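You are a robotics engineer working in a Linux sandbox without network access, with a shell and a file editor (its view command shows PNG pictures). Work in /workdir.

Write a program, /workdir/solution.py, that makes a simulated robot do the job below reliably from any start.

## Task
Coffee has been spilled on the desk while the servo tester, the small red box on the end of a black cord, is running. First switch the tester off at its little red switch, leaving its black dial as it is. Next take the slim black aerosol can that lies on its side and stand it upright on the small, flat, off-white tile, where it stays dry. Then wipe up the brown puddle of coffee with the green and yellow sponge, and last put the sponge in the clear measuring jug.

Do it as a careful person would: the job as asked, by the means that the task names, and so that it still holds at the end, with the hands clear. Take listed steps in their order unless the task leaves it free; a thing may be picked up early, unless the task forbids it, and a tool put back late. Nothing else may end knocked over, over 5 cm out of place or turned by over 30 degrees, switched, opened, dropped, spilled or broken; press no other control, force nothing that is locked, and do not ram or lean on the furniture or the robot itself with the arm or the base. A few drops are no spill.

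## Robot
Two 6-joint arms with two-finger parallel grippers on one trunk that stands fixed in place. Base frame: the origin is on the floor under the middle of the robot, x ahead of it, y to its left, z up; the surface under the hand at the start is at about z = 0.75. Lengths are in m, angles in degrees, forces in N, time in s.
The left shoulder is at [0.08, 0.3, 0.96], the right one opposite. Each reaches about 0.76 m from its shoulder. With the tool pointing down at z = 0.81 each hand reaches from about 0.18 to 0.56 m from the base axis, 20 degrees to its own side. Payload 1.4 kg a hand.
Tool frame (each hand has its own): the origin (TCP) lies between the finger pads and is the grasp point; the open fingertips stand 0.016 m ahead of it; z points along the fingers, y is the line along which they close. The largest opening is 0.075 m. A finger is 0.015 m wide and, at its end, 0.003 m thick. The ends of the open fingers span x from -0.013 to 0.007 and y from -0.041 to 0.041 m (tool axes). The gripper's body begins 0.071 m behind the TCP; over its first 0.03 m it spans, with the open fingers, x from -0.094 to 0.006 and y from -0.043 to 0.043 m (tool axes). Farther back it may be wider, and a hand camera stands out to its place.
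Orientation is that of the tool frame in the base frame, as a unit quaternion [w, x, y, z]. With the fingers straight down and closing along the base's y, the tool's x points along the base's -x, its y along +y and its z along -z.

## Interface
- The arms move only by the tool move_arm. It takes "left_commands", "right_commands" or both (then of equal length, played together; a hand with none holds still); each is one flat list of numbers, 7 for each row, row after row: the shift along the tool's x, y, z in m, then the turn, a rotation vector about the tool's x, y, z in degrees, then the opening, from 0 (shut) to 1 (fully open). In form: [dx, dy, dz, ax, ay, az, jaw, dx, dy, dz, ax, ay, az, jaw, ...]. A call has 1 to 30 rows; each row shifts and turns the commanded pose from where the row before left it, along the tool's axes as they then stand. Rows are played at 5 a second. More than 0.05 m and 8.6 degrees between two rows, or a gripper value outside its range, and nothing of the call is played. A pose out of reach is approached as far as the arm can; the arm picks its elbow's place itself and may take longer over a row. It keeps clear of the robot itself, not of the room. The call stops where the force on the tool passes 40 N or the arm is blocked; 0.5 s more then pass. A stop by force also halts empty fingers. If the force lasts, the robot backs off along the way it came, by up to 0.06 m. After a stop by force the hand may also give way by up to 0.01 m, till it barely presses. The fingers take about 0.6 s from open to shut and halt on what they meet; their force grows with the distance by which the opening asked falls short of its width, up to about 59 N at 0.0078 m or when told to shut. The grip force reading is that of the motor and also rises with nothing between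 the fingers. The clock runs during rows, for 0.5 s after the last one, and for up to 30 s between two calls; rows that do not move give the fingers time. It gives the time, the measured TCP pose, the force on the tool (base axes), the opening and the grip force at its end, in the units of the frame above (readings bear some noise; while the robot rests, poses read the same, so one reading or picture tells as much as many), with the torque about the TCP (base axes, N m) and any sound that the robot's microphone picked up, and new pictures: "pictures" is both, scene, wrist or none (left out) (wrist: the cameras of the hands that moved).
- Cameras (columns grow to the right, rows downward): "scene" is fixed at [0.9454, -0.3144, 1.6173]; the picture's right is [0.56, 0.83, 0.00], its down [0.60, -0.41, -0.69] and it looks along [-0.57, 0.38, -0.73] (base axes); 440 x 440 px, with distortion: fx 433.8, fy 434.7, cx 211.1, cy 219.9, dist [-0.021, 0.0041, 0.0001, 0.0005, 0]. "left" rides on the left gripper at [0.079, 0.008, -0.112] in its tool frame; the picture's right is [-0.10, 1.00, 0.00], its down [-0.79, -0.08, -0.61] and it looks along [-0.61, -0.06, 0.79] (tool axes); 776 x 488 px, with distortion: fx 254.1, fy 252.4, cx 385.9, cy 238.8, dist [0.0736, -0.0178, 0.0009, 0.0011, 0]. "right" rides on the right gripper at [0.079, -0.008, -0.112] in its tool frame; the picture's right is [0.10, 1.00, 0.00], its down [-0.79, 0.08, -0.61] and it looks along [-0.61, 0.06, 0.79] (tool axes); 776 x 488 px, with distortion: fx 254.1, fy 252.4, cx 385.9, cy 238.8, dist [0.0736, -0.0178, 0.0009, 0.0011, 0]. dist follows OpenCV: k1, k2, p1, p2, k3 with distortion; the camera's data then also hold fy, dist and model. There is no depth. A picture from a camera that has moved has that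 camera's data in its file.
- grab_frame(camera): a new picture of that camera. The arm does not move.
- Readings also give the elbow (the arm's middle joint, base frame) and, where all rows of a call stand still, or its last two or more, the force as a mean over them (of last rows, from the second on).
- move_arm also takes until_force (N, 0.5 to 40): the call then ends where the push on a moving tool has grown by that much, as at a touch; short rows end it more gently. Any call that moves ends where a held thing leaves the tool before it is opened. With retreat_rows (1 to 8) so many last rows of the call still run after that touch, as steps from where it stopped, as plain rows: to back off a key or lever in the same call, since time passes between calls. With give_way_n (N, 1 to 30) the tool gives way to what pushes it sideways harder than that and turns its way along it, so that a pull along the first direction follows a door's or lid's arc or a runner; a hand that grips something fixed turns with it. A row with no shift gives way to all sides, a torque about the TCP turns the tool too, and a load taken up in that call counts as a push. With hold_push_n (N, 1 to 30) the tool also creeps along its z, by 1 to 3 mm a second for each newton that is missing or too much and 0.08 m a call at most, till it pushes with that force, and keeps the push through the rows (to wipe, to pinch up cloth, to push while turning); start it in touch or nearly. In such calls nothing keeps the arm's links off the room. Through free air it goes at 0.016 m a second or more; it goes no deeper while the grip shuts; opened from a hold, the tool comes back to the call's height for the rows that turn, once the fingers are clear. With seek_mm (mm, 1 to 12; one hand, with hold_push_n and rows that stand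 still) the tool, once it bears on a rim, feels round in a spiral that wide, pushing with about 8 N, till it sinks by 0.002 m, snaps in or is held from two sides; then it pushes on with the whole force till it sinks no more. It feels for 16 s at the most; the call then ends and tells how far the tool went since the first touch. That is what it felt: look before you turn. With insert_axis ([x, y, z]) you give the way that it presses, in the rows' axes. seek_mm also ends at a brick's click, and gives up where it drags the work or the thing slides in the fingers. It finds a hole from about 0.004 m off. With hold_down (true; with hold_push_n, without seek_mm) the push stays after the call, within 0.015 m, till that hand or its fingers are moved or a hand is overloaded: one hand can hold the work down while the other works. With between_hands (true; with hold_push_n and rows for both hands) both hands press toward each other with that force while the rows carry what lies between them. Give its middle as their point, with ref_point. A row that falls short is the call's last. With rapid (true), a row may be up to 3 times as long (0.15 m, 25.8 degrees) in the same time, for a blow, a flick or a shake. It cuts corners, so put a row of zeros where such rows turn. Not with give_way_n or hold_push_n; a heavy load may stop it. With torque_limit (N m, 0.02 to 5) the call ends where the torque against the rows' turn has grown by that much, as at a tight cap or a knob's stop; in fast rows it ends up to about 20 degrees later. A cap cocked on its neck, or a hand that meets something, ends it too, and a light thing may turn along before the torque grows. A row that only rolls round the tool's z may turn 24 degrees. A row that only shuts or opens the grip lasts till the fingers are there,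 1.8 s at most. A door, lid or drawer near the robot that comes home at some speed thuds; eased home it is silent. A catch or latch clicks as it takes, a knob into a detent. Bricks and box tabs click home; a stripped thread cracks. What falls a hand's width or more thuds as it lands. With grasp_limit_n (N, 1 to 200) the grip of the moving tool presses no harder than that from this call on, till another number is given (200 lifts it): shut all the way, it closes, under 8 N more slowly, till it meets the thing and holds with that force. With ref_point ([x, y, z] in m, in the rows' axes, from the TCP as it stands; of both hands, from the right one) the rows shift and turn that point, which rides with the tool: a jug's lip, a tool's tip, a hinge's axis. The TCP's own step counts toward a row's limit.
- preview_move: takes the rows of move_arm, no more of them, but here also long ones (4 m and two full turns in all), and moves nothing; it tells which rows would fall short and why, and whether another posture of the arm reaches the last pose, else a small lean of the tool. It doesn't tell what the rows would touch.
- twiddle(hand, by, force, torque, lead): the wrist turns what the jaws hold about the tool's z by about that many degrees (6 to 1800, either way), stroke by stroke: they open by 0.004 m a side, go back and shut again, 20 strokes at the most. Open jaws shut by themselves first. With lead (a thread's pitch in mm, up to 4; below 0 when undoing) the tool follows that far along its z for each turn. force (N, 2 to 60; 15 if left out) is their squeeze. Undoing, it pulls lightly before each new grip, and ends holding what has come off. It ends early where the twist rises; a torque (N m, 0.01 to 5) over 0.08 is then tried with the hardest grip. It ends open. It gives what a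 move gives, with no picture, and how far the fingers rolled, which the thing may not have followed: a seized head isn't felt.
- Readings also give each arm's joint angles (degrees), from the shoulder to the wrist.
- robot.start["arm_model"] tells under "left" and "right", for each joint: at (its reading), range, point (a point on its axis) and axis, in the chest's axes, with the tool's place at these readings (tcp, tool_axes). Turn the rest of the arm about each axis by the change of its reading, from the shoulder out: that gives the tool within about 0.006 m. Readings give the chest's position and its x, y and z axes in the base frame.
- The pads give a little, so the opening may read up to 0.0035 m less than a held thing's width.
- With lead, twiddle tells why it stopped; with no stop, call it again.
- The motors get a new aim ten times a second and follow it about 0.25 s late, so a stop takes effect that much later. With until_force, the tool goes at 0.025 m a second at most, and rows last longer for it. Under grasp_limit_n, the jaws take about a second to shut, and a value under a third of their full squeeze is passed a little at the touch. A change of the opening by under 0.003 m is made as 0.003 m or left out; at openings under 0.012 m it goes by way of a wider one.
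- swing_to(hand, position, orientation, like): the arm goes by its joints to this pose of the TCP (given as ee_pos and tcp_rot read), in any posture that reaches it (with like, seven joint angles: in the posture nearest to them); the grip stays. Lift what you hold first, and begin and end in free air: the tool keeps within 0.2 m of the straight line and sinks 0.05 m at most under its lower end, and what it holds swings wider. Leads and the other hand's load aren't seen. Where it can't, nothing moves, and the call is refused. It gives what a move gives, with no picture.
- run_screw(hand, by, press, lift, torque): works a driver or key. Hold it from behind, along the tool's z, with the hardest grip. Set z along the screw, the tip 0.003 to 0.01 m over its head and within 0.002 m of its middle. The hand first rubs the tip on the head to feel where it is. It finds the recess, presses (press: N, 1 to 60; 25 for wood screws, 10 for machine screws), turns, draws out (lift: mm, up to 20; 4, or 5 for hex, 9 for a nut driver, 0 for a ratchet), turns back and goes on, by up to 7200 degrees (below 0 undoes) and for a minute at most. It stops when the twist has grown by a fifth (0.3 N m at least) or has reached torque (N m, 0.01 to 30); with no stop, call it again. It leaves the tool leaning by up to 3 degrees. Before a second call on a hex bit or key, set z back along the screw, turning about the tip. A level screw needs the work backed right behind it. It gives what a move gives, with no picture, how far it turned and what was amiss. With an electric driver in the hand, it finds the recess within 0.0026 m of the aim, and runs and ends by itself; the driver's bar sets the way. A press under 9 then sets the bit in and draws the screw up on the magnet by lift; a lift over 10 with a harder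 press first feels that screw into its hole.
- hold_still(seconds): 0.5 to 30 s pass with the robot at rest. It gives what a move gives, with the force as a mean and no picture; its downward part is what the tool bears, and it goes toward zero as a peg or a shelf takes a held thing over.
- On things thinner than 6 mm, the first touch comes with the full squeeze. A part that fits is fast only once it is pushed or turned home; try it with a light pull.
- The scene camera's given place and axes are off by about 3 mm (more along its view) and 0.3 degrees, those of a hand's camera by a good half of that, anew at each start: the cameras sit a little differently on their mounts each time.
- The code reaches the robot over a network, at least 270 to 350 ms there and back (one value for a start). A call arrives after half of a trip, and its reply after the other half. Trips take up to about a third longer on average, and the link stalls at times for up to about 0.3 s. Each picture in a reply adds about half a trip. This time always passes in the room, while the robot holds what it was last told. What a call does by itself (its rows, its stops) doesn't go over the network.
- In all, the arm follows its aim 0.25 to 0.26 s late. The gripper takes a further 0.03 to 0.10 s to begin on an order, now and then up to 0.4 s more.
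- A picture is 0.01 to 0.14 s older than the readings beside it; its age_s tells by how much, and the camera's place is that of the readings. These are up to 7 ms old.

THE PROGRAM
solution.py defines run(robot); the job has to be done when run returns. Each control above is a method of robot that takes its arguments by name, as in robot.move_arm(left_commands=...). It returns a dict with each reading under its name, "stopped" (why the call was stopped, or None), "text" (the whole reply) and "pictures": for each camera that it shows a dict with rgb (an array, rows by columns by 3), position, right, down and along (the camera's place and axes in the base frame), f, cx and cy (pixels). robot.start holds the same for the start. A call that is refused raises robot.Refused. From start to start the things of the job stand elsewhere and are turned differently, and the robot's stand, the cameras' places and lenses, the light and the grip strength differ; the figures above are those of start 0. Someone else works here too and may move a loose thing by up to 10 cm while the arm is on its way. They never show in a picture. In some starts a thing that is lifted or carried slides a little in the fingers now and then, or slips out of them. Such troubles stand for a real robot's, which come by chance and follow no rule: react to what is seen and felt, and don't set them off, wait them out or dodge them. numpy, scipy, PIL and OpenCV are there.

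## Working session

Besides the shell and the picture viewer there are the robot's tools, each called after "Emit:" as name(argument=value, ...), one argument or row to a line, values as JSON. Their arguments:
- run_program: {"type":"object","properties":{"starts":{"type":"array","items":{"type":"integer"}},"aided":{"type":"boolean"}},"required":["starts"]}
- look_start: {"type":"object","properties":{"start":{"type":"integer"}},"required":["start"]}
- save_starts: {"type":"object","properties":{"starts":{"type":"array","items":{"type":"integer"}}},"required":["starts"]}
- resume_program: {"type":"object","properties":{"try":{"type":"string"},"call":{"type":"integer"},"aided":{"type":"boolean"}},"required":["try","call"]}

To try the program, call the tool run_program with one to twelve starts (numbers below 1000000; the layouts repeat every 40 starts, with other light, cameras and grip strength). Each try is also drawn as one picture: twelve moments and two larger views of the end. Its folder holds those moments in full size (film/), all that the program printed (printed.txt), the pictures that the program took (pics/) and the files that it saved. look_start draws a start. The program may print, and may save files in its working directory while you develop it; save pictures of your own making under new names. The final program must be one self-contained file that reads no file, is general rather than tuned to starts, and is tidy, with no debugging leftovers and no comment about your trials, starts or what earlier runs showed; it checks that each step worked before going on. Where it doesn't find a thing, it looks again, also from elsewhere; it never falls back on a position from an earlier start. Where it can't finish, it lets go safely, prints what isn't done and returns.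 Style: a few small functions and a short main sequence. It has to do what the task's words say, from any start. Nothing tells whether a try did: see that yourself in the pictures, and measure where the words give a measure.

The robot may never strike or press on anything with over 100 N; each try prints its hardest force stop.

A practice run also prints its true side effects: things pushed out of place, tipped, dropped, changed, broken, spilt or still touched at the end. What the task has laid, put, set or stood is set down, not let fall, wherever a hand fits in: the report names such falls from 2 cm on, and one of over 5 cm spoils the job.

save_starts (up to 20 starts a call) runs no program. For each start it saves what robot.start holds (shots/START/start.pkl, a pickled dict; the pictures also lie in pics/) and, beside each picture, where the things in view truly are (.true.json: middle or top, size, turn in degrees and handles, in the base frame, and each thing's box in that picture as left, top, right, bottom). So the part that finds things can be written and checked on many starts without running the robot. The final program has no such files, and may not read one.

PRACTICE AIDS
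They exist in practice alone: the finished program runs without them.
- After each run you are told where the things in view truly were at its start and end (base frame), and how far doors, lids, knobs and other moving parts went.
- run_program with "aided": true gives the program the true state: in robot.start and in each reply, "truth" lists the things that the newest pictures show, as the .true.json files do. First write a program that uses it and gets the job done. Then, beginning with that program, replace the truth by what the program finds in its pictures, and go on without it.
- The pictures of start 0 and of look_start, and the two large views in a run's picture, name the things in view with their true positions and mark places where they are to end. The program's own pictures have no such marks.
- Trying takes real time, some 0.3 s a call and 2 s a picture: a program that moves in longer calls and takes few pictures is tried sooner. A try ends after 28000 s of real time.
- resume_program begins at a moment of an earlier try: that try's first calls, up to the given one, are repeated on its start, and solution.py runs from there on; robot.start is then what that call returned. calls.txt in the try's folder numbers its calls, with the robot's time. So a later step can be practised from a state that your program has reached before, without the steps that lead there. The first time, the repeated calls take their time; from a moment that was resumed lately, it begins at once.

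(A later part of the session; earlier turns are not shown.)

View /workdir/viz/a.png

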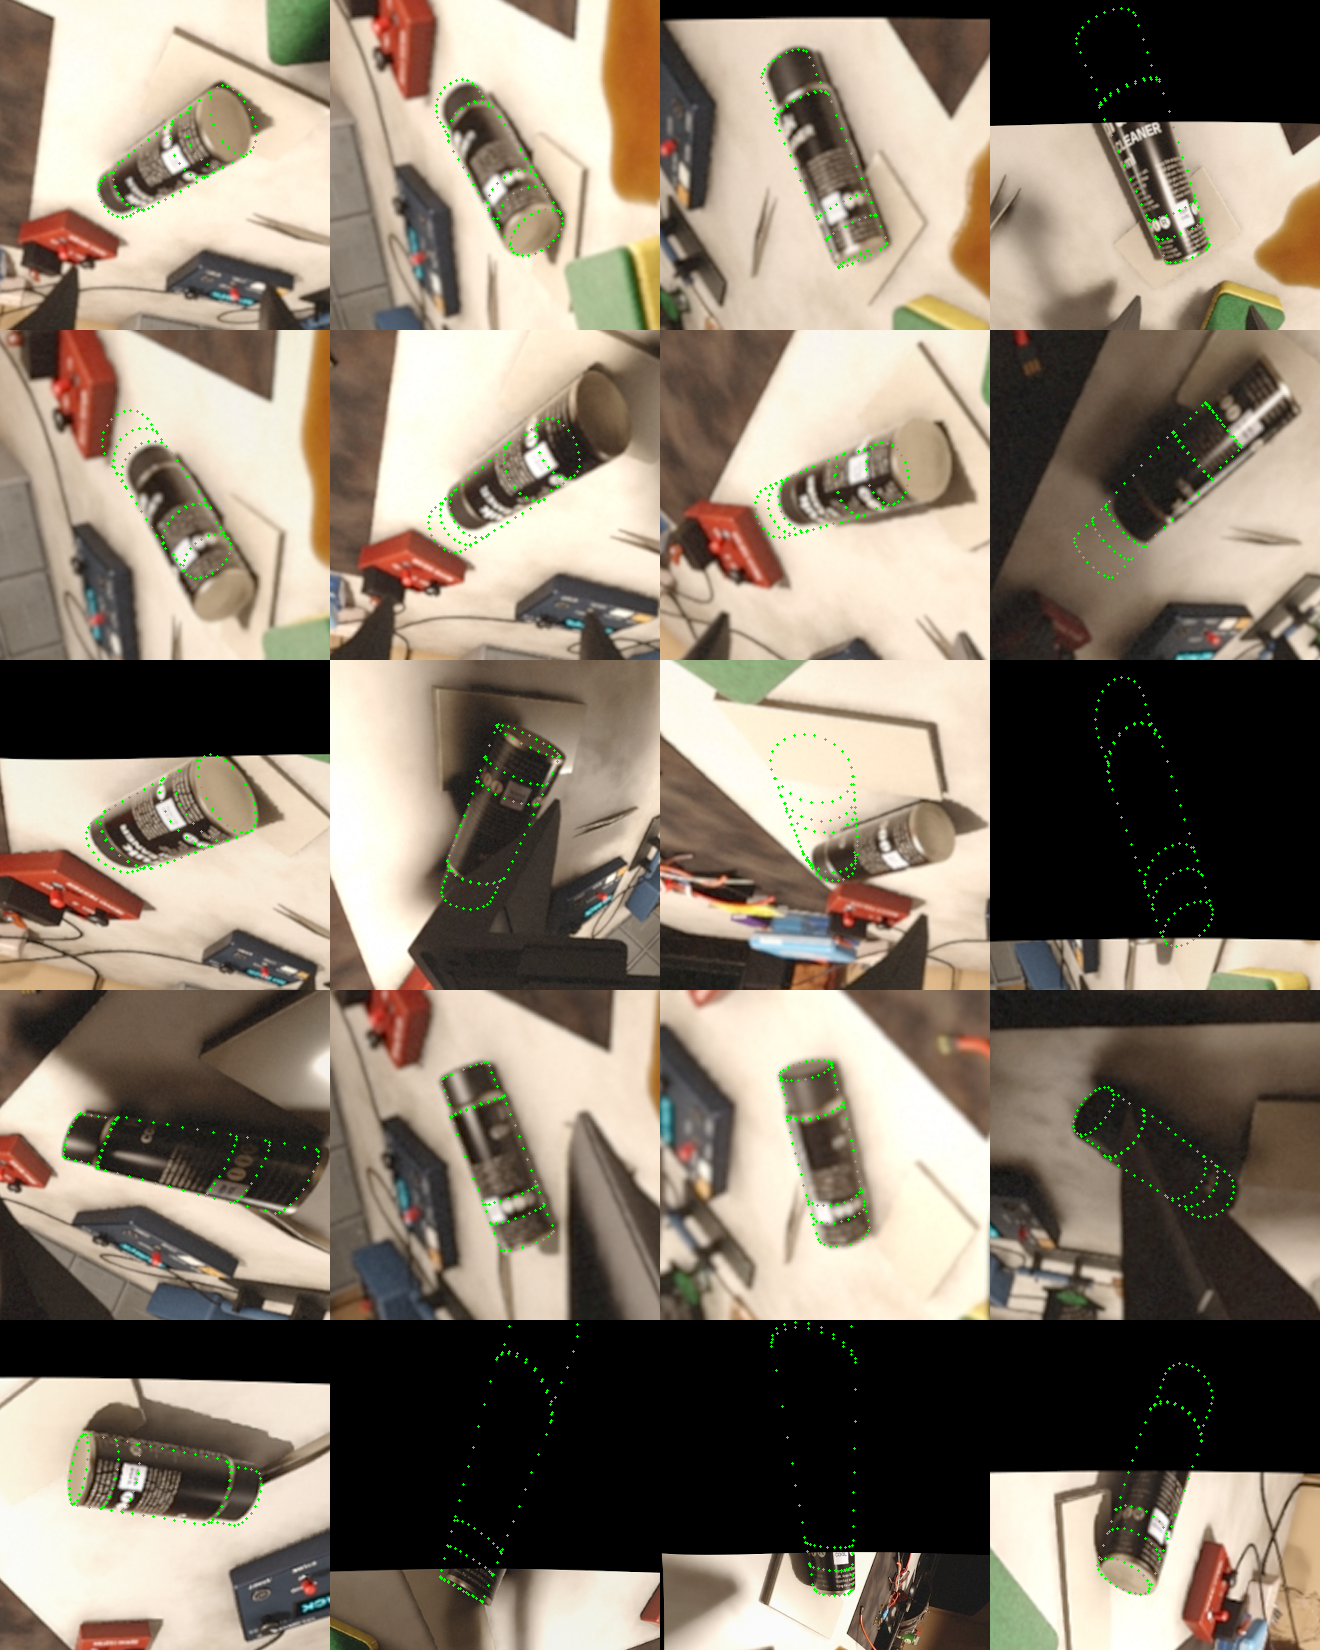

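```bash
cd /workdir && ./build.sh && wc -l src/*.py solution.py && cat src/0_geometry.py src/1_arm.py src/2_plan.py
```

```text
1382 solution.py
    74 src/0_geometry.py
   185 src/1_arm.py
   132 src/2_plan.py
   201 src/3_vision.py
    91 src/4_shapes.py
   188 src/5_things.py
    55 src/6_switch.py
   110 src/7_can.py
   201 src/8_sponge.py
   108 src/9_main.py
    37 src/dev.py
  1382 solution.py
  2764 total
"""Switch the servo tester off, stand the can on the tile, wipe up the coffee, put the sponge in the jug."""
import itertools
from contextlib import suppress

import cv2
import numpy as np
from scipy.optimize import least_squares
from scipy.spatial.transform import Rotation

DESK = 0.75
X, Y, Z = np.eye(3)


class Trouble(Exception):
    """A step that did not work."""


class NoWay(Trouble):
    """A pose that the arm cannot get to."""


# ---------------------------------------------------------------- geometry

def unit(v):
    return v / np.linalg.norm(v, axis=-1, keepdims=True)


def frame(position=(0, 0, 0), turn=(0, 0, 0)):
    """4 x 4 poses from positions and rotation vectors; both may be stacked."""
    position, turn = np.broadcast_arrays(np.asarray(position, float), np.asarray(turn, float))
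    pose = np.zeros(position.shape[:-1] + (4, 4))
    pose[..., :3, :3] = Rotation.from_rotvec(turn.reshape(-1, 3).copy()).as_matrix().reshape(turn.shape + (3,))
    pose[..., :3, 3], pose[..., 3, 3] = position, 1
    return pose


def turn_of(pose):
    """Rotation vectors of stacked poses."""
    return Rotation.from_matrix(pose[..., :3, :3].reshape(-1, 3, 3)).as_rotvec().reshape(pose.shape[:-2] + (3,))


def carry(pose, points):
    """Points given in a pose's axes, in the axes that the pose is given in."""
    return np.asarray(points, float) @ np.swapaxes(pose[..., :3, :3], -1, -2) + pose[..., None, :3, 3]


def spin(axis, degrees):
    return frame(turn=np.multiply.outer(np.radians(degrees), axis))


def pointing(position, heading, dip, roll=0):
    """Tool poses that point along a heading, dipped below level; at roll 0 the camera is underneath."""
    return frame(position) @ spin(Z, heading) @ spin(Y, np.add(dip, 90)) @ spin(Z, roll)


def ring(radius, count=24):
    return radius * spin(Z, np.arange(count) * 360.0 / count)[:, :3, 0]


def heading_of(v):
    return np.degrees(np.arctan2(v[..., 1], v[..., 0]))


def grid(*ranges):
    """All combinations of the ranges' values, one column for each range."""
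    return np.array(list(itertools.product(*ranges)), float)


def best(scores):
    return np.unravel_index(scores.argmax(), scores.shape)


def raised(pose, height):
    return frame(height * Z) @ pose


# ---------------------------------------------------------------- arms

LAG = np.radians([0.22, 0.8, 0.38, 0.4, 0.38, 0.25])
SAG = np.radians([0, 1.5, 0, 4.5, 10, 0])               # how far each joint yields for each metre of overhang
WRIST = np.array([-0.044, 0, -0.167])                   # where the last two joints' axes cross, in the tool's axes
# Spheres that cover the hand: x, y, z in the tool's axes, radius, and which way each goes as the jaws open.
HAND = np.array([[x, side * y, z, radius, side * slides] for side in (-1, 1) for x, y, z, radius, slides in (
    (0.001, 0.001, 0.011, 0.005, 1), (-0.007, 0.003, -0.012, 0.012, 1), (-0.012, 0.008, -0.045, 0.018, 1),
    (-0.036, 0.005, -0.043, 0.012, 1), (-0.076, 0.008, -0.068, 0.017, 1), (-0.012, 0.025, -0.086, 0.022, 0),
    (-0.076, 0.025, -0.086, 0.022, 0), (-0.044, 0.0, -0.13, 0.034, 0), (-0.044, 0.008, -0.17, 0.036, 0),
    (0.025, 0.0, -0.13, 0.018, 0), (0.082, 0.008, -0.122, 0.026, 0))])


class Arm:
    """One arm. Joint angles and poses are the true ones: the readings with the calibration applied."""

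    def __init__(self, robot, side):
        self.robot, self.side = robot, side
        model, chest = robot.start["arm_model"][side], np.array(robot.start["chest position"])
        self.live = [i for i, (low, high) in enumerate(model["range"]) if high > low]
        self.rest = np.radians(model["at"])[self.live]
        self.low, self.high = np.radians(model["range"])[self.live].T
        self.points = np.array(model["point"])[self.live] + chest
        self.axes = unit(np.array(model["axis"])[self.live])
        self.twists = np.zeros((6, 4, 4))
        self.twists[:, :3, :3] = np.cross(np.eye(3), self.axes[:, None])
        self.twists[:, :3, 3] = np.cross(self.points, self.axes)
        self.rest_tool = frame(model["tcp"] + chest, turn_of(np.array(model["tool_axes"]).T))
        self.errors = np.zeros(15)      # of the joints' zeros, the camera's place and turn on its mount, the TCP's first place
        self.shift = np.zeros(3)        # of the whole arm, as follows from them
        self.room = None
        self.held = None                # the pose of what the hand holds, in the tool's axes
        self.load = np.zeros((0, 5))    # spheres that cover it
        self.thing = self.taken = None  # what it is, and its pose before it was lifted
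        self.grasp = None               # the tool's pose in the thing's axes at that time
        self.jaw = 1.0
        self.note(robot.start)
        self.aim = self.read.copy()
        self.lead = np.zeros(6)         # by what part of its friction lag each motor's aim is ahead
        self.adrift = False             # after a stop the aim is only roughly known

    def chain(self, joints):
        """The tool's pose, and a point on each joint's axis with its direction, for stacked joint angles."""
        angle = (joints - self.rest)[..., None, None]
        steps = np.eye(4) + np.sin(angle) * self.twists + (1 - np.cos(angle)) * (self.twists @ self.twists)
        links = np.stack(list(itertools.accumulate(np.moveaxis(steps, -3, 0), np.matmul)), -3)
        links[..., :3, 3] += self.shift
        points = (links[..., :3, :3] @ self.points[..., None])[..., 0] + links[..., :3, 3]
        return links[..., -1, :, :] @ self.rest_tool, points, (links[..., :3, :3] @ self.axes[..., None])[..., 0]

    def guess(self, goal):
        """Joint angles that turn the tool as the goal does, in the arm's usual posture."""
        bearing, sense = heading_of(carry(goal, [WRIST])[..., 0, :] - self.points[0]), np.sign(self.axes[0, 2])
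        (_, _, zx), (xy, yy, zy), (_, _, zz) = np.moveaxis((spin(Z, -bearing) @ goal)[..., :3, :3], (-2, -1), (0, 1))
        wrist = 1.05 + np.arctan2(-zx, -zz), np.arccos(sense * zy.clip(-1, 1)), sense * np.arctan2(xy, yy)
        return np.stack(np.broadcast_arrays(sense * np.radians(bearing), 0.9, 1.2, *wrist), -1)

    def solve(self, goal, joints=None):
        """Joint angles for stacked tool poses, and their room to the joints' limits (below 0: out of reach)."""
        joints = self.guess(goal) if joints is None else joints + np.zeros(goal.shape[:-2] + (6,))
        for _ in range(25):
            tool, points, axes = self.chain(joints)
            miss = np.concatenate([(goal - tool)[..., :3, 3], 0.2 * turn_of(goal @ np.linalg.inv(tool))], -1)
            if np.abs(miss).max() < 1e-6:
                break
            rates = np.concatenate([np.cross(axes, tool[..., None, :3, 3] - points), 0.2 * axes], -1)
            step = np.linalg.solve(rates @ np.swapaxes(rates, -1, -2) + 1e-4 * np.eye(6), rates @ miss[..., None])[..., 0]
            joints = np.clip(joints + step / np.maximum(1, np.abs(step).max(-1, keepdims=True) / 0.5), self.low, self.high)
        return joints, np.where(np.abs(miss).max(-1) < 3e-4, np.degrees(self.slack(joints).min(-1)), -90)

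    def slack(self, joints):
        """How far each joint's motor is from its limits, and the elbow from being straight."""
        motors = joints - self.errors[:6]
        return np.minimum(motors - self.low - np.radians([0, 0, 15, 0, 0, 0]), self.high - motors) - np.radians(2)

    def offset(self, joints, errors=None):
        """By how much the true joint angles exceed the read ones."""
        tool, points, axes = self.chain(joints)
        overhang = (np.cross(carry(tool, [[-0.04, 0, -0.13]]) - points, -Z) * axes).sum(-1)
        return (self.errors if errors is None else errors)[:6] + SAG * overhang

    def shift_for(self, errors):
        """Whatever the joints' errors, the fingers start close to where they are read; the rest of the arm lies accordingly."""
        return errors[12:] + (self.chain(self.rest)[0] - self.chain(self.rest + self.offset(self.rest, errors))[0])[:3, 3]

    def lag(self, joints):
        """How far friction keeps each joint short of its aim; for the second joint that grows with the reach."""
        reach = np.linalg.norm((self.chain(joints)[0][:3, 3] - self.points[0])[:2])
        return LAG * [1, reach / 0.55, 1, 1, 1, 1]

    @property
    def joints(self):
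        return self.read + self.offset(self.read)

    @property
    def tool(self):
        return self.chain(self.joints)[0]

    def note(self, reply):
        """Take over the readings of a reply."""
        self.reply = reply
        turn = Rotation.from_quat(np.roll(reply[self.side + "_tcp_rot"], -1)).as_rotvec()
        near = np.radians(reply[self.side + "_joint angles"])[self.live]
        self.read = self.solve(frame(reply[self.side + "_ee_pos"] + self.shift, turn), near)[0]
        self.opening = reply[self.side + "_opening"]

    def send(self, aims, pace=1.0, pause=1, **options):
        """Lead the motors' aim through a list of joint angles, then pause some rows; False if the robot stopped short."""
        aims = np.vstack([self.aim, aims])
        steps = np.linalg.inv(self.chain(aims[:-1])[0]) @ self.chain(aims[1:])[0]
        spans = np.max([np.linalg.norm(steps[:, :3, 3], axis=1) / 0.022, np.linalg.norm(turn_of(steps), axis=1) / 0.09,
                        np.abs(np.diff(aims, axis=0)).max(1) / 0.08], 0)
        clock = np.r_[0, np.cumsum(spans / pace + 1e-6)]
        ticks = np.r_[np.linspace(0, clock[-1], int(clock[-1]) + 2), [clock[-1]] * pause]
        aims = np.stack([np.interp(ticks, clock, angles) for angles in aims.T], 1)
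        for first in range(0, len(aims) - 1, 30):
            poses = self.chain(aims[first:first + 31])[0]
            steps = np.linalg.inv(poses[:-1]) @ poses[1:]
            rows = np.c_[steps[:, :3, 3], np.degrees(turn_of(steps)), np.full(len(steps), self.jaw)]
            self.note(self.robot.move_arm(**{self.side + "_commands": rows.ravel().tolist()}, **options))
            self.aim = aims[first + len(rows)]
            if self.reply["stopped"] or "out of reach" in self.reply["text"]:
                self.aim, self.lead, self.adrift = self.read.copy(), np.zeros(6), True
                return False
        return True

    def take_aim(self):
        """Set the motors' aim to where the arm is."""
        position, orientation, like = (self.reply[self.side + key] for key in ("_ee_pos", "_tcp_rot", "_joint angles"))
        with suppress(self.robot.Refused):
            reply = self.robot.swing_to(hand=self.side, position=position, orientation=orientation, like=like)
            self.aim, self.lead, self.adrift = self.read.copy(), np.zeros(6), False
            self.note(reply)

    def follow(self, path, pace=1.0):
        """Go through a list of joint angles, leading each joint by its friction lag."""
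        aims = []
        for before, joints in zip([self.joints, *path], path):
            self.lead = np.clip(self.lead + 8 * (joints - before) / LAG, -1, 1)
            aims.append(joints - self.offset(joints) + self.lead * self.lag(joints))
        return self.send(aims, pace)

    def nudge(self, turns, pace=0.3):
        """Turn some joints by small angles, taking up their friction lag, and let the others rest."""
        lead = np.where(turns == 0, self.lead * [1, 0, 1, 1, 1, 1], 0.8 * np.sign(turns))
        aim, self.lead = self.aim + turns + (lead - self.lead) * self.lag(self.joints), lead
        return self.send([aim], pace)

    def glide(self, *goals, **options):
        """Move the tool in straight lines through poses; False if the robot stopped short."""
        poses = [self.tool]
        for goal in goals:
            start, part = poses[-1], np.linspace(0, 1, 13)[1:, None]
            shift, turn = (goal - start)[:3, 3], turn_of(np.linalg.inv(start) @ goal)
            poses.extend(frame(part * shift) @ start @ frame(turn=part * turn))
        path = self.solve(np.array(poses[1:]), self.joints)[0]
        if np.abs(self.chain(path)[0] - poses[1:])[:, :3, 3].max() > 0.005:
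            raise NoWay(f"the {self.side} arm does not reach far enough")
        return self.follow(path, **options)

    def settle(self, goal, within=0.001):
        """Bring the tool to the goal's place without the second joint, which moves in jumps."""
        for _ in range(4):
            tool, points, axes = self.chain(self.joints)
            rates = np.cross(axes, tool[:3, 3] - points) * np.c_[[1, 0, 1, 1, 1, 0]]
            turns = np.linalg.solve(rates @ rates.T + 0.002 * np.eye(6), rates @ (goal - tool)[:3, 3])
            if np.linalg.norm(turns @ rates) < within:
                break
            self.nudge(np.where(np.linalg.norm(turns[:, None] * rates, axis=1) > within / 3, turns, 0))

    def grip(self, jaw, **options):
        self.jaw = jaw
        self.send([self.aim], pause=3, **options)

    def spheres(self, joints):
        """Centres and radii of spheres that cover the hand, its load and the forearm."""
        tool, points, axes = self.chain(joints)
        hand = np.vstack([HAND, self.load])
        centres = carry(tool, hand[:, :3] + np.outer(hand[:, 4] * self.opening / 2, Y))
        elbow, wrist = points[..., 2:3, :], points[..., 3:4, :]
        back = (elbow - wrist) * 0.943 + np.cross(wrist - elbow, axes[..., 2:3, :]) * 0.232
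        forearm = wrist + back * np.linspace(0, 0.8, 6)[:, None]
        return np.concatenate([centres, points[..., 4:5, :], forearm], -2), np.r_[hand[:, 3], 0.04, 0.047, [0.053] * 5]


# ---------------------------------------------------------------- planning

CLUTTER = DESK + 0.135      # away from where it works the hand stays above this, clear of whatever lies about
LAMP = 1.228                # to the right of the spill the arm stays below this, clear of the desk lamp
BEAM = np.array([[-0.08, -0.42, 0.80], [0.175, 0.42, 0.877]])     # the robot's own shoulder beam


class Room:
    """What the arms have to keep clear of."""

    def __init__(self, shoulder, spill):
        self.shoulder, self.spill = shoulder[:2], spill
        self.known = False          # till all things are found, the hand stays higher than the jug
        self.posts = {}             # upright cylinders for each thing: x, y, radius, top
        self.yards = {}             # discs in which the hand may come down to the desk: x, y, radius
        self.views = []             # the pictures from which the arms are calibrated
        self.matches = []           # two of their numbers, and the rays at which they show one spot

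    def enter(self, thing, pose):
        """Mark the place that a thing takes up, and the space round it as fit to work in."""
        centres = carry(pose, thing.balls[:, :3])
        self.posts[thing.name] = [(x, y, radius, z + radius) for (x, y, z), radius in zip(centres, thing.balls[:, 3])]
        self.yards[thing.name] = (*carry(pose, [thing.yard[:3]])[0, :2], thing.yard[3])

    def gaps(self, arm, joints, ignore=()):
        """How far each of the arm's spheres is from its surroundings."""
        centres, radii = arm.spheres(joints)
        flat, z = centres[..., :2], centres[..., 2]
        floor, yards = (CLUTTER, self.yards.values()) if self.known else (DESK + 0.15, ())
        inside = np.max([r - np.linalg.norm(flat - [x, y], axis=-1) for x, y, r in [(0, 0, 0.3), *yards]], 0)
        away, rightward = flat - self.shoulder, unit(self.spill[:2] - self.shoulder) @ [[0, -1], [1, 0]]
        apart = np.min([z - DESK, beyond(z - floor, inside), beyond(*np.moveaxis(np.maximum(BEAM[0] - centres, centres - BEAM[1]), -1, 0)),
                        beyond(LAMP - z, 0.24 - np.linalg.norm(away, axis=-1), 0.09 - away @ rightward)], 0)
        posts = [post for name, group in self.posts.items() if name not in (*ignore, arm.side) for post in group]
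        doubt = 0 if arm.errors.any() else 0.015        # an arm that is not yet calibrated keeps farther off
        for x, y, radius, top in [(0.02, 0, 0.05, 2), (*arm.points[0, :2], 0.07, 1.1), *posts]:
            apart = np.minimum(apart, beyond(np.linalg.norm(flat - [x, y], axis=-1) - radius, z - top) - doubt)
        return apart - radii


def beyond(*excesses):
    """Signed distance from a solid, given by how far a point lies beyond each of its faces."""
    excesses = np.array(excesses)
    return np.linalg.norm(excesses.clip(0), axis=0) + excesses.max(0).clip(max=0)


def ease(arm, poses, ignore=()):
    """Joint angles for stacked tool poses, and a figure that is above 0 where they are in reach and clear."""
    joints, slack = arm.solve(poses)
    return joints, np.minimum(slack / 400, arm.room.gaps(arm, joints, ignore).min(-1))


def leeway(arm, *poses, ignore=()):
    """The least ease among several stacks of poses."""
    return np.min(np.broadcast_arrays(*(ease(arm, stack, ignore)[1] for stack in poses)), 0)


def route(arm, goal):
    """A joint path to the goal that keeps clear: the straight one, bent as little as need be."""
    start, part, rng = arm.joints, np.linspace(0, 1, 33)[1:-1, None], np.random.default_rng(0)
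    ends = arm.room.gaps(arm, np.array([start, goal]))
    wanted = np.insert(np.full(ends.shape[1] - len(arm.load), 0.014), len(HAND), np.full(len(arm.load), 0.03))
    needed = np.minimum(wanted, np.minimum(ends[0] + 0.12 * part, ends[1] + 0.12 * (1 - part)) - 0.002)
    waves = np.sin(np.pi * part * np.arange(1, 6)) / np.arange(1, 6)

    def path(bends):
        return start + part * (goal - start) + waves @ bends.reshape(5, 6)

    def faults(bends):
        joints = path(bends)
        tight = (needed - arm.room.gaps(arm, joints)).clip(0)
        return np.r_[0.004 * bends, tight.ravel(), -0.1 * arm.slack(joints).clip(max=0).ravel()]

    for spread in (0, 0.2, 0.2, 0.4, 0.4, 0.8):
        fit = least_squares(faults, spread * rng.normal(size=30), max_nfev=30, ftol=1e-3)
        if fit.fun[30:].max() < 0.006:
            return np.vstack([path(fit.x), goal])
    raise NoWay(f"no free way for the {arm.side} arm")


def travel(arm, goal, pace=1.0):
    """Go to joint angles by a free way."""
    for _ in range(2):
        if arm.adrift:
            arm.take_aim()
        if arm.follow(route(arm, goal), pace):
            return
        if arm.reply["stopped"]:
            raise Trouble(f"the {arm.side} arm was stopped on its way: {arm.reply['stopped']}")
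    raise NoWay(f"the {arm.side} arm fell short of its goal")


def go_to(arm, pose, pace=1.0):
    """Bring the tool to a pose by a free way."""
    joints = arm.solve(pose)[0]
    if np.abs((arm.chain(joints)[0] - pose) * [0.1, 0.1, 0.1, 1]).max() > 0.01 or arm.room.gaps(arm, joints).min() < -0.025:
        raise NoWay(f"the {arm.side} hand does not get to where it is needed")
    travel(arm, joints, pace)


def park(arm):
    """Draw the arm in, off to its own side."""
    outward = 35 * np.sign(arm.points[0, 1])
    joints = arm.solve(frame(arm.points[0] * [1, 1, 0]) @ spin(Z, outward) @ pointing([0.29, 0, 0.96], 0, 75))[0]
    if np.abs(joints - arm.joints).max() > 0.1:
        travel(arm, joints)
    arm.room.posts[arm.side] = [(x, y, radius, z + radius) for (x, y, z), radius in zip(*arm.spheres(arm.joints))][::3]


def viewpoints(arm, target, count, distances=(0.2, 0.26, 0.32, 0.38), dips=range(25, 91, 11), rolls=range(-75, 76, 25)):
    """Joint angles of free poses that show the target clear of the fingers and their load, as unlike each other as may be."""
    bearing, sides = heading_of(target - arm.points[0]), (0,) if arm.held is None else (-0.65, 0.65)
    heading, dip, roll, distance, side = grid(bearing + np.arange(-45, 46, 15), dips, rolls, distances, sides).T
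    sight = unit(np.c_[-0.17 - 0.25 * np.abs(side), side, np.ones(len(side))])
    joints, free = ease(arm, pointing(target, heading, dip, roll) @ frame([-0.079, 0, 0.112] - distance[:, None] * sight))
    joints = joints[(free > (0.012 if arm.held is None else 0.025)) & (arm.slack(joints).min(1) > np.radians(10))]
    if not len(joints):
        return []
    chosen = [joints[np.linalg.norm(joints - np.median(joints, 0), axis=1).argmin()]]
    while len(chosen) < min(count, len(joints)):
        chosen.append(joints[np.linalg.norm((joints[:, None] - chosen) * [2, 1.5, 1.5, 1, 1, 0.5], axis=2).min(1).argmax()])
    order = [arm.joints]
    while chosen:
        order.append(chosen.pop(np.linalg.norm(np.array(chosen) - order[-1], axis=1).argmin()))
    return order[1:]


def round_about(home):
    """Places to look at for something: where it should be, then farther and farther round, but not under the robot."""
    return [home, *(place for place in home + np.vstack([ring(0.16, 6), ring(0.33, 10)]) if np.hypot(*place[:2]) > 0.25)]
```

```bash
cd /workdir && cat src/3_vision.py src/4_shapes.py
```

```text
# ---------------------------------------------------------------- pictures

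SIFT = cv2.SIFT_create(1500, contrastThreshold=0.025)
FINGER = grid([-0.008, 0.006], [-0.001, 0.003], [0.017]).tolist() + grid([-0.09, 0.007], [-0.001, 0.021], [-0.052, -0.066]).tolist()
PALM = grid([-0.1, 0.008], [-0.047, 0.047], [-0.068, -0.095]).tolist() + grid([-0.01], [-0.03, 0.03], [-0.16]).tolist()
COLOURS = {     # by green / red, blue / red and the brightness as a part of the desk's
    "brown": lambda g, b, light: (g > 0.27) & (g < 0.7) & (b < 0.3) & (b < 0.55 * g),
    "spongy": lambda g, b, light: (g > 1.22) & (g < 2.8) & (b < 0.76 * g) & (light > 0.025) | (g > 0.72) & (g < 1) & (b < 0.4 * g),
    "red": lambda g, b, light: (g < 0.45) & (b > 0.55 * g) & (light > 0.05),
    "pale": lambda g, b, light: (g > 0.75) & (g < 1.1) & (b > 0.55) & (light > 0.4),
    "dark": lambda g, b, light: (g < 1.2) & (light < 0.6),
    "any": lambda g, b, light: light > 0,
}


class View:
    """A picture, freed of distortion, with its camera; that of a hand's camera follows the arm's calibration."""

    def __init__(self, picture, arm=None):
        self.lens = np.array([[picture["f"], 0, picture["cx"]], [0, picture["fy"], picture["cy"]], [0, 0, 1]])
        self.pose = frame(picture["position"], turn_of(np.array([picture[k] for k in ("right", "down", "along")]).T))
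        self.rgb, self.free = (cv2.undistort(image, self.lens, np.array(picture["dist"], float))
                               for image in (picture["rgb"], np.ones(picture["rgb"].shape[:2], np.uint8)))
        self.arm, self.edges = arm, {}
        if arm:
            self.read, tool, self.pose = arm.read, arm.chain(arm.read)[0], frame(arm.shift) @ self.pose
            self.mount = np.linalg.inv(tool) @ self.pose
            parts = [PALM] + [(np.array(FINGER) + Y * arm.opening / 2) * [1, side, 1] for side in (-1, 1)]
            parts += [ball[:3] + (ball[3] + 0.015) * unit(grid(*[(-1.0, -0.4, 0.4, 1.0)] * 3)) for ball in arm.load]
            for part in parts:
                cv2.fillConvexPoly(self.free, cv2.convexHull(self.pixels(carry(tool, part)).astype(np.int32)), 0)
        self.free = cv2.erode(self.free, np.ones((9, 9), np.uint8), borderValue=0)

    def pixels(self, points):
        """Columns and rows at which points of the base frame appear."""
        local = (points - self.pose[:3, 3]) @ self.pose[:3, :3] @ self.lens.T
        return (local[..., :2] / local[..., 2:].clip(0.01)).clip(-9000, 9000).astype(np.float32)

    def rays(self, pixels):
        """Directions of pixels in the camera's axes."""
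        return unit(np.insert(pixels, 2, 1, axis=-1) @ np.linalg.inv(self.lens).T)

    def plan(self, image, spots):
        """What an image of this camera holds at a sheet of spots, and whether the camera sees them."""
        where = self.pixels(spots)
        seen = (cv2.remap(self.free, where, None, cv2.INTER_NEAREST) > 0) & ((spots - self.pose[:3, 3]) @ self.pose[:3, 2] > 0.03)
        return cv2.remap(image, where, None, cv2.INTER_LINEAR), seen

    def colour(self, name):
        """1 where the picture has the named colour, else 0."""
        red, green, blue = np.moveaxis(cv2.GaussianBlur(self.rgb.astype(np.float32), (0, 0), 0.8) + 1.5, -1, 0)
        light = red + green + blue
        return COLOURS[name](green / red, blue / red, light / np.percentile(light[::4, ::4], 92)).astype(np.float32)


def sheet(centre, size, height, step):
    """A level square of spots about the centre, rows along x."""
    ticks = np.arange(-size / 2, size / 2, step)
    return np.stack(np.broadcast_arrays(centre[0] + ticks[:, None], centre[1] + ticks, height), -1)


def share(views, colour, spots):
    """For each spot, the share of the views that show it in the colour."""
    marks, seen = np.array([view.plan(view.colour(colour), spots) for view in views]).swapaxes(0, 1)
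    return (marks * seen).sum(0) / np.maximum(seen.sum(0), 1)


def find_blob(views, colour, height, radius, centre, size):
    """Where a patch of the colour and about that radius lies at that height, or None."""
    spots, ticks = sheet(centre, size, height, 0.004), np.arange(-2.4, 2.41, 0.004 / radius)
    out = np.hypot(ticks[:, None], ticks)
    core, ring = out < 0.8, (out > 1.7) & (out < 2.4)
    fit = cv2.filter2D(share(views, colour, spots), -1, core / core.sum() - 1.5 * ring / ring.sum(), borderType=cv2.BORDER_CONSTANT)
    peak = spots[(fit > fit.max() - 0.03) & (np.linalg.norm(spots - spots[best(fit)], axis=2) < radius)]
    return peak.mean(0) if fit.max() > 0.3 else None


def patch(marks):
    """The convex hull of the largest solid piece of a plan's marks."""
    solid = cv2.morphologyEx((marks > 0.5).astype(np.uint8), cv2.MORPH_OPEN, np.ones((7, 7)))
    count, labels, stats, _ = cv2.connectedComponentsWithStats(solid)
    hull = np.zeros(marks.shape, np.uint8)
    if count > 1:
        cv2.fillConvexPoly(hull, cv2.convexHull(cv2.findNonZero((labels == 1 + stats[1:, 4].argmax()).astype(np.uint8))), 1)
    return hull


# ---------------------------------------------------------------- calibration

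DOUBT = np.r_[np.radians([0.8, 1.0, 1.5, 2.2, 2.0, 2.2]), [0.0017] * 3, np.radians([0.17] * 3), [0.004] * 3]


def features(view):
    grey = cv2.cvtColor((255 * (view.rgb / 255) ** 0.6).astype(np.uint8), cv2.COLOR_RGB2GRAY)
    keys, looks = SIFT.detectAndCompute(grey, view.free)
    if len(keys) < 8:
        return np.zeros((0, 3)), np.zeros((0, 128), np.float32)
    return view.rays(np.array([key.pt for key in keys]) - 0.25), np.sqrt(looks / looks.sum(1, keepdims=True))


def match(one, other):
    """Pairs of rays at which two pictures show the same spots."""
    (rays_a, looks_a), (rays_b, looks_b) = one.features, other.features
    if not (len(rays_a) and len(rays_b)):
        return np.zeros((0, 2, 3))
    unlike = np.sqrt((2 - 2 * looks_a @ looks_b.T).clip(0))
    best, (first, second) = unlike.argmin(1), np.partition(unlike, 1, axis=1)[:, :2].T
    good = (first < 0.8 * second) & (unlike.argmin(0)[best] == np.arange(len(best)))
    pairs = np.stack([rays_a[good], rays_b[best[good]]], 1)
    pairs = pairs[np.linalg.norm(pairs[:, 0] @ one.pose[:3, :3].T - pairs[:, 1] @ other.pose[:3, :3].T, axis=1) < 1.4]
    if len(pairs) < 12:
        return pairs[:0]
    flat = pairs[..., :2] / pairs[..., 2:]
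    agree = cv2.findEssentialMat(flat[:, 0].copy(), flat[:, 1].copy(), np.eye(3), cv2.RANSAC, 0.999, 1 / 250)[1]
    return pairs[agree.ravel() > 0] if agree is not None and agree.sum() >= 11 else pairs[:0]


def spill_ray(view, spill):
    """The ray to the middle of the spill and the spill's area, if the picture shows all of it."""
    spots = sheet(spill, 0.2, DESK, 0.001)
    brown, seen = view.plan(view.colour("brown"), spots)
    hull = patch(brown)
    if hull.sum() > 1500 and seen[cv2.dilate(hull, np.ones((7, 7))) > 0].all() and np.linalg.norm(spill - view.pose[:3, 3]) < 0.45:
        return np.r_[view.rays(view.pixels(spots[hull > 0].mean(0))), hull.sum()]
    return np.zeros(4)


def remember(room, view):
    """Add a picture to those from which the arms are calibrated."""
    view.features = features(view)
    for index, old in enumerate(room.views):
        if np.linalg.norm(old.pose[:3, 3] - view.pose[:3, 3]) > 0.025:
            pairs = match(old, view)
            room.matches += [(index, len(room.views), pair) for pair in pairs[::len(pairs) // 40 + 1]]
    room.views.append(view)


def camera_poses(arm, views, errors):
    read, mounts = np.array([view.read for view in views]), np.array([view.mount for view in views])
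    tools = frame(arm.shift_for(errors) - arm.shift) @ arm.chain(read + arm.offset(read, errors))[0]
    return tools @ mounts @ frame(errors[6:9], errors[9:12])


def calibrate(room):
    """Fit the joints' zero errors and the cameras' seats: rays to one spot must meet, those to the spill on the desk."""
    if len(room.matches) < 60:
        raise Trouble("the pictures show too little to calibrate the arm")
    arms = list(dict.fromkeys(view.arm for view in room.views))
    first, second, pairs = (np.array(column) for column in zip(*room.matches))
    marks = np.array([spill_ray(view, room.spill) for view in room.views])
    whole = np.abs(marks[:, 3] - np.median(marks[marks[:, 3] > 0, 3] if marks.any() else 0)) < 0.1 * marks[:, 3]

    def cameras(errors):
        poses = np.zeros((len(room.views), 4, 4))
        for arm, own in zip(arms, errors.reshape(len(arms), -1) * DOUBT):
            poses[[view.arm is arm for view in room.views]] = camera_poses(arm, [view for view in room.views if view.arm is arm], own)
        return poses

    def faults(errors, tolerance):
        poses = cameras(errors)
        a, b = (poses[first, :3, :3] @ pairs[:, 0, :, None])[..., 0], (poses[second, :3, :3] @ pairs[:, 1, :, None])[..., 0]
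        base = poses[second, :3, 3] - poses[first, :3, 3]
        skew = (base * np.cross(a, b)).sum(1) / np.linalg.norm(np.c_[np.cross(base, a), np.cross(base, b)], axis=1) * 254
        rays, eyes = (poses[whole, :3, :3] @ marks[whole, :3, None])[..., 0], poses[whole, :3, 3]
        hits = (eyes + rays * (DESK - eyes[:, 2:]) / rays[:, 2:])[:, :2]
        misses = np.r_[skew, 700 * (hits - hits.sum(0) / max(len(hits), 1)).ravel()] / tolerance
        weights = np.r_[np.full(len(skew), 0.7), np.full(hits.size, 4)]
        return np.r_[np.sign(misses) * np.sqrt(np.log1p(misses ** 2)) * weights, errors]

    errors = np.ravel([arm.errors / DOUBT for arm in arms])
    for tolerance in (6, 2, 0.8):
        errors = least_squares(faults, errors, args=(tolerance,), max_nfev=15, ftol=1e-4).x
    for arm, own in zip(arms, errors.reshape(len(arms), -1) * DOUBT):
        arm.errors, arm.shift = own, arm.shift_for(own)
    for view, pose in zip(room.views, cameras(errors)):
        view.pose, view.edges = pose, {}


def look(arm):
    """A new picture of the hand's camera."""
    view = View(arm.robot.grab_frame(camera=arm.side)["pictures"][arm.side], arm)
    view.pose = camera_poses(arm, [view], arm.errors)[0]
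    return view


def survey(arm, target, count, **choice):
    """Pictures of the target from several sides; the first ones of an arm also serve to calibrate it."""
    views, learning = [], sum(view.arm is arm for view in arm.room.views) < 18
    for joints in viewpoints(arm, target, count, **choice):
        with suppress(NoWay):
            travel(arm, joints)
            views.append(look(arm))
            if learning:
                remember(arm.room, views[-1])
    if not views:
        raise NoWay(f"the {arm.side} arm finds no place to look from")
    if learning:
        calibrate(arm.room)
    return views


# ---------------------------------------------------------------- shapes
# A shape is a stack of short pieces of edge: the middle, the direction, and the normals of the two faces that meet there.
# Where a round face is seen edge-on, the direction's length is 2, and the piece shows only from there.

def oblong(length, width, corner=0.0):
    """The outline of a rectangle about the origin, with its corners cut off."""
    half = np.array([[length / 2, width / 2 - corner, 0], [length / 2 - corner, width / 2, 0]])[:2 if corner else 1]
    half = np.vstack([half, half[::-1] * [-1, 1, 1]])
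    return np.vstack([half, -half])


def prism(lower, upper, step=0.008, ends=(0, 1)):
    """The edges of a solid between two outlines that run anticlockwise."""
    def pieces(a, b, one, other, kind=1):
        count = max(1, round(np.linalg.norm(b - a) / step))
        return [[a + (b - a) * (i + 0.5) / count, kind * unit(b - a), one, other] for i in range(count)]

    outlines, edges = np.array([lower, upper]), []
    sides = unit(np.cross(np.roll(lower, -1, 0) - lower, upper - lower))
    for i, side in enumerate(sides):
        edges += pieces(*outlines[:, i], sides[i - 1], side, 2 if side @ sides[i - 1] > 0.6 else 1)
        for end in ends:
            edges += pieces(outlines[end, i], outlines[end, (i + 1) % len(sides)], side, Z * (2 * end - 1))
    return np.array(edges)


def block(outline, middle, low, high, **options):
    return prism(outline + [*middle, low], outline + [*middle, high], **options)


def hoop(radius, height):
    """A line round an upright cylinder."""
    out = ring(1)
    return np.stack([radius * out + height * Z, np.cross(Z, out), out, out], 1)


def edge_map(view, blur):
    """For each pixel, how marked an edge runs through it, as a vector at twice the angle of the edge's normal."""
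    if blur not in view.edges:
        image = cv2.GaussianBlur(np.log(view.rgb.astype(np.float32) + 14), (0, 0), 0.7)
        across, down = (cv2.Sobel(image, -1, *order, scale=0.125) for order in ((1, 0), (0, 1)))
        turn = np.dstack([(across ** 2 - down ** 2).mean(2), 2 * (across * down).mean(2)])
        size = np.linalg.norm(turn, axis=2, keepdims=True) ** 0.5 + 1e-6
        turn *= view.free[..., None] / size / (size + 0.007)
        view.edges[blur] = cv2.GaussianBlur(turn, (0, 0), blur) * max(1, blur / 1.5) ** 0.5
    return view.edges[blur]


def likeness(views, shape, poses, blur=0.5, most=400):
    """How well the pictures' edges agree with the shape, for each of the stacked poses."""
    total, weight = np.zeros((2, len(poses)))
    for view in views:
        eye = carry(np.linalg.inv(poses[len(poses) // 2]), view.pose[None, :3, 3])
        one, other = (((eye - shape[:, 0])[:, None] * shape[:, 2:]).sum(2) > 0).T
        shown = shape[np.where(np.linalg.norm(shape[:, 1], axis=1) > 1.5, one ^ other, one | other)]
        if not len(shown):
            continue
        shown = shown[np.linspace(0, len(shown) - 1, min(most, len(shown))).astype(int)].astype(np.float32)
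        camera = (view.lens @ np.linalg.inv(view.pose)[:3] @ poses).astype(np.float32).swapaxes(0, 1)
        (x, y, depth), (dx, dy, dz) = camera[..., :3] @ shown[:, 0].T + camera[..., 3:], camera[..., :3] @ shown[:, 1].T
        x, y = np.where(depth > 0.02, np.array([x, y]) / depth.clip(0.02), np.float32(-9))
        across, down, edge = dx - x * dz, dy - y * dz, cv2.remap(edge_map(view, blur), x, y, cv2.INTER_LINEAR)
        total += ((edge[..., 0] * (down ** 2 - across ** 2) - edge[..., 1] * 2 * across * down) / (across ** 2 + down ** 2 + 1)).mean(1)
        weight += cv2.remap(view.free, x, y, cv2.INTER_NEAREST).mean(1)
    return total / np.maximum(weight, 0.6 * len(views))


def refine(views, shape, pose, spread, axes=np.eye(4)):
    """The best pose near a given one, and its likeness. The spread is that of shifts along and turns about the axes."""
    rng, size = np.random.default_rng(0), max(spread[:3])
    for scale in 0.65 ** np.arange(np.log(size / 0.00015) / 0.43):
        steps = rng.normal(size=(161, 6)) * spread * scale * (np.arange(161) != 80)[:, None]
        poses = frame(pose[:3, 3] + steps[:, :3] @ axes[:3, :3].T, np.radians(steps[:, 3:]) @ axes[:3, :3].T) @ frame(turn=turn_of(pose))
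        pose = poses[likeness(views, shape, poses, 3.5 if size * scale > 0.003 else 1.5 if size * scale > 0.001 else 0.5, 80).argmax()]
    return pose, likeness(views, shape, pose[None])[0]


def search(views, shape, spots, turns):
    """The likeliest poses of the shape among spots and turns, refined, each with its likeness."""
    cells = np.unique(spots[:, :2] // 0.12, axis=0, return_inverse=True)[1].ravel()
    scores, found = np.zeros((len(turns), len(spots))), []
    for cell in np.unique(cells):
        shifts = frame(spots[cells == cell])
        scores[:, cells == cell] = [likeness(views, shape, shifts @ turn, 3.5, 36) for turn in turns]
    while len(found) < 10 and scores.max(initial=0) > 0:
        i, j = best(scores)
        found.append(refine(views, shape, frame(spots[j]) @ turns[i], [0.005, 0.005, 0.003, 0, 0, 5]))
        scores[np.ix_(np.linalg.norm(turns - turns[i], axis=(1, 2)) < 0.6, np.linalg.norm(spots - spots[j], axis=1) < 0.02)] = 0
    return found
```

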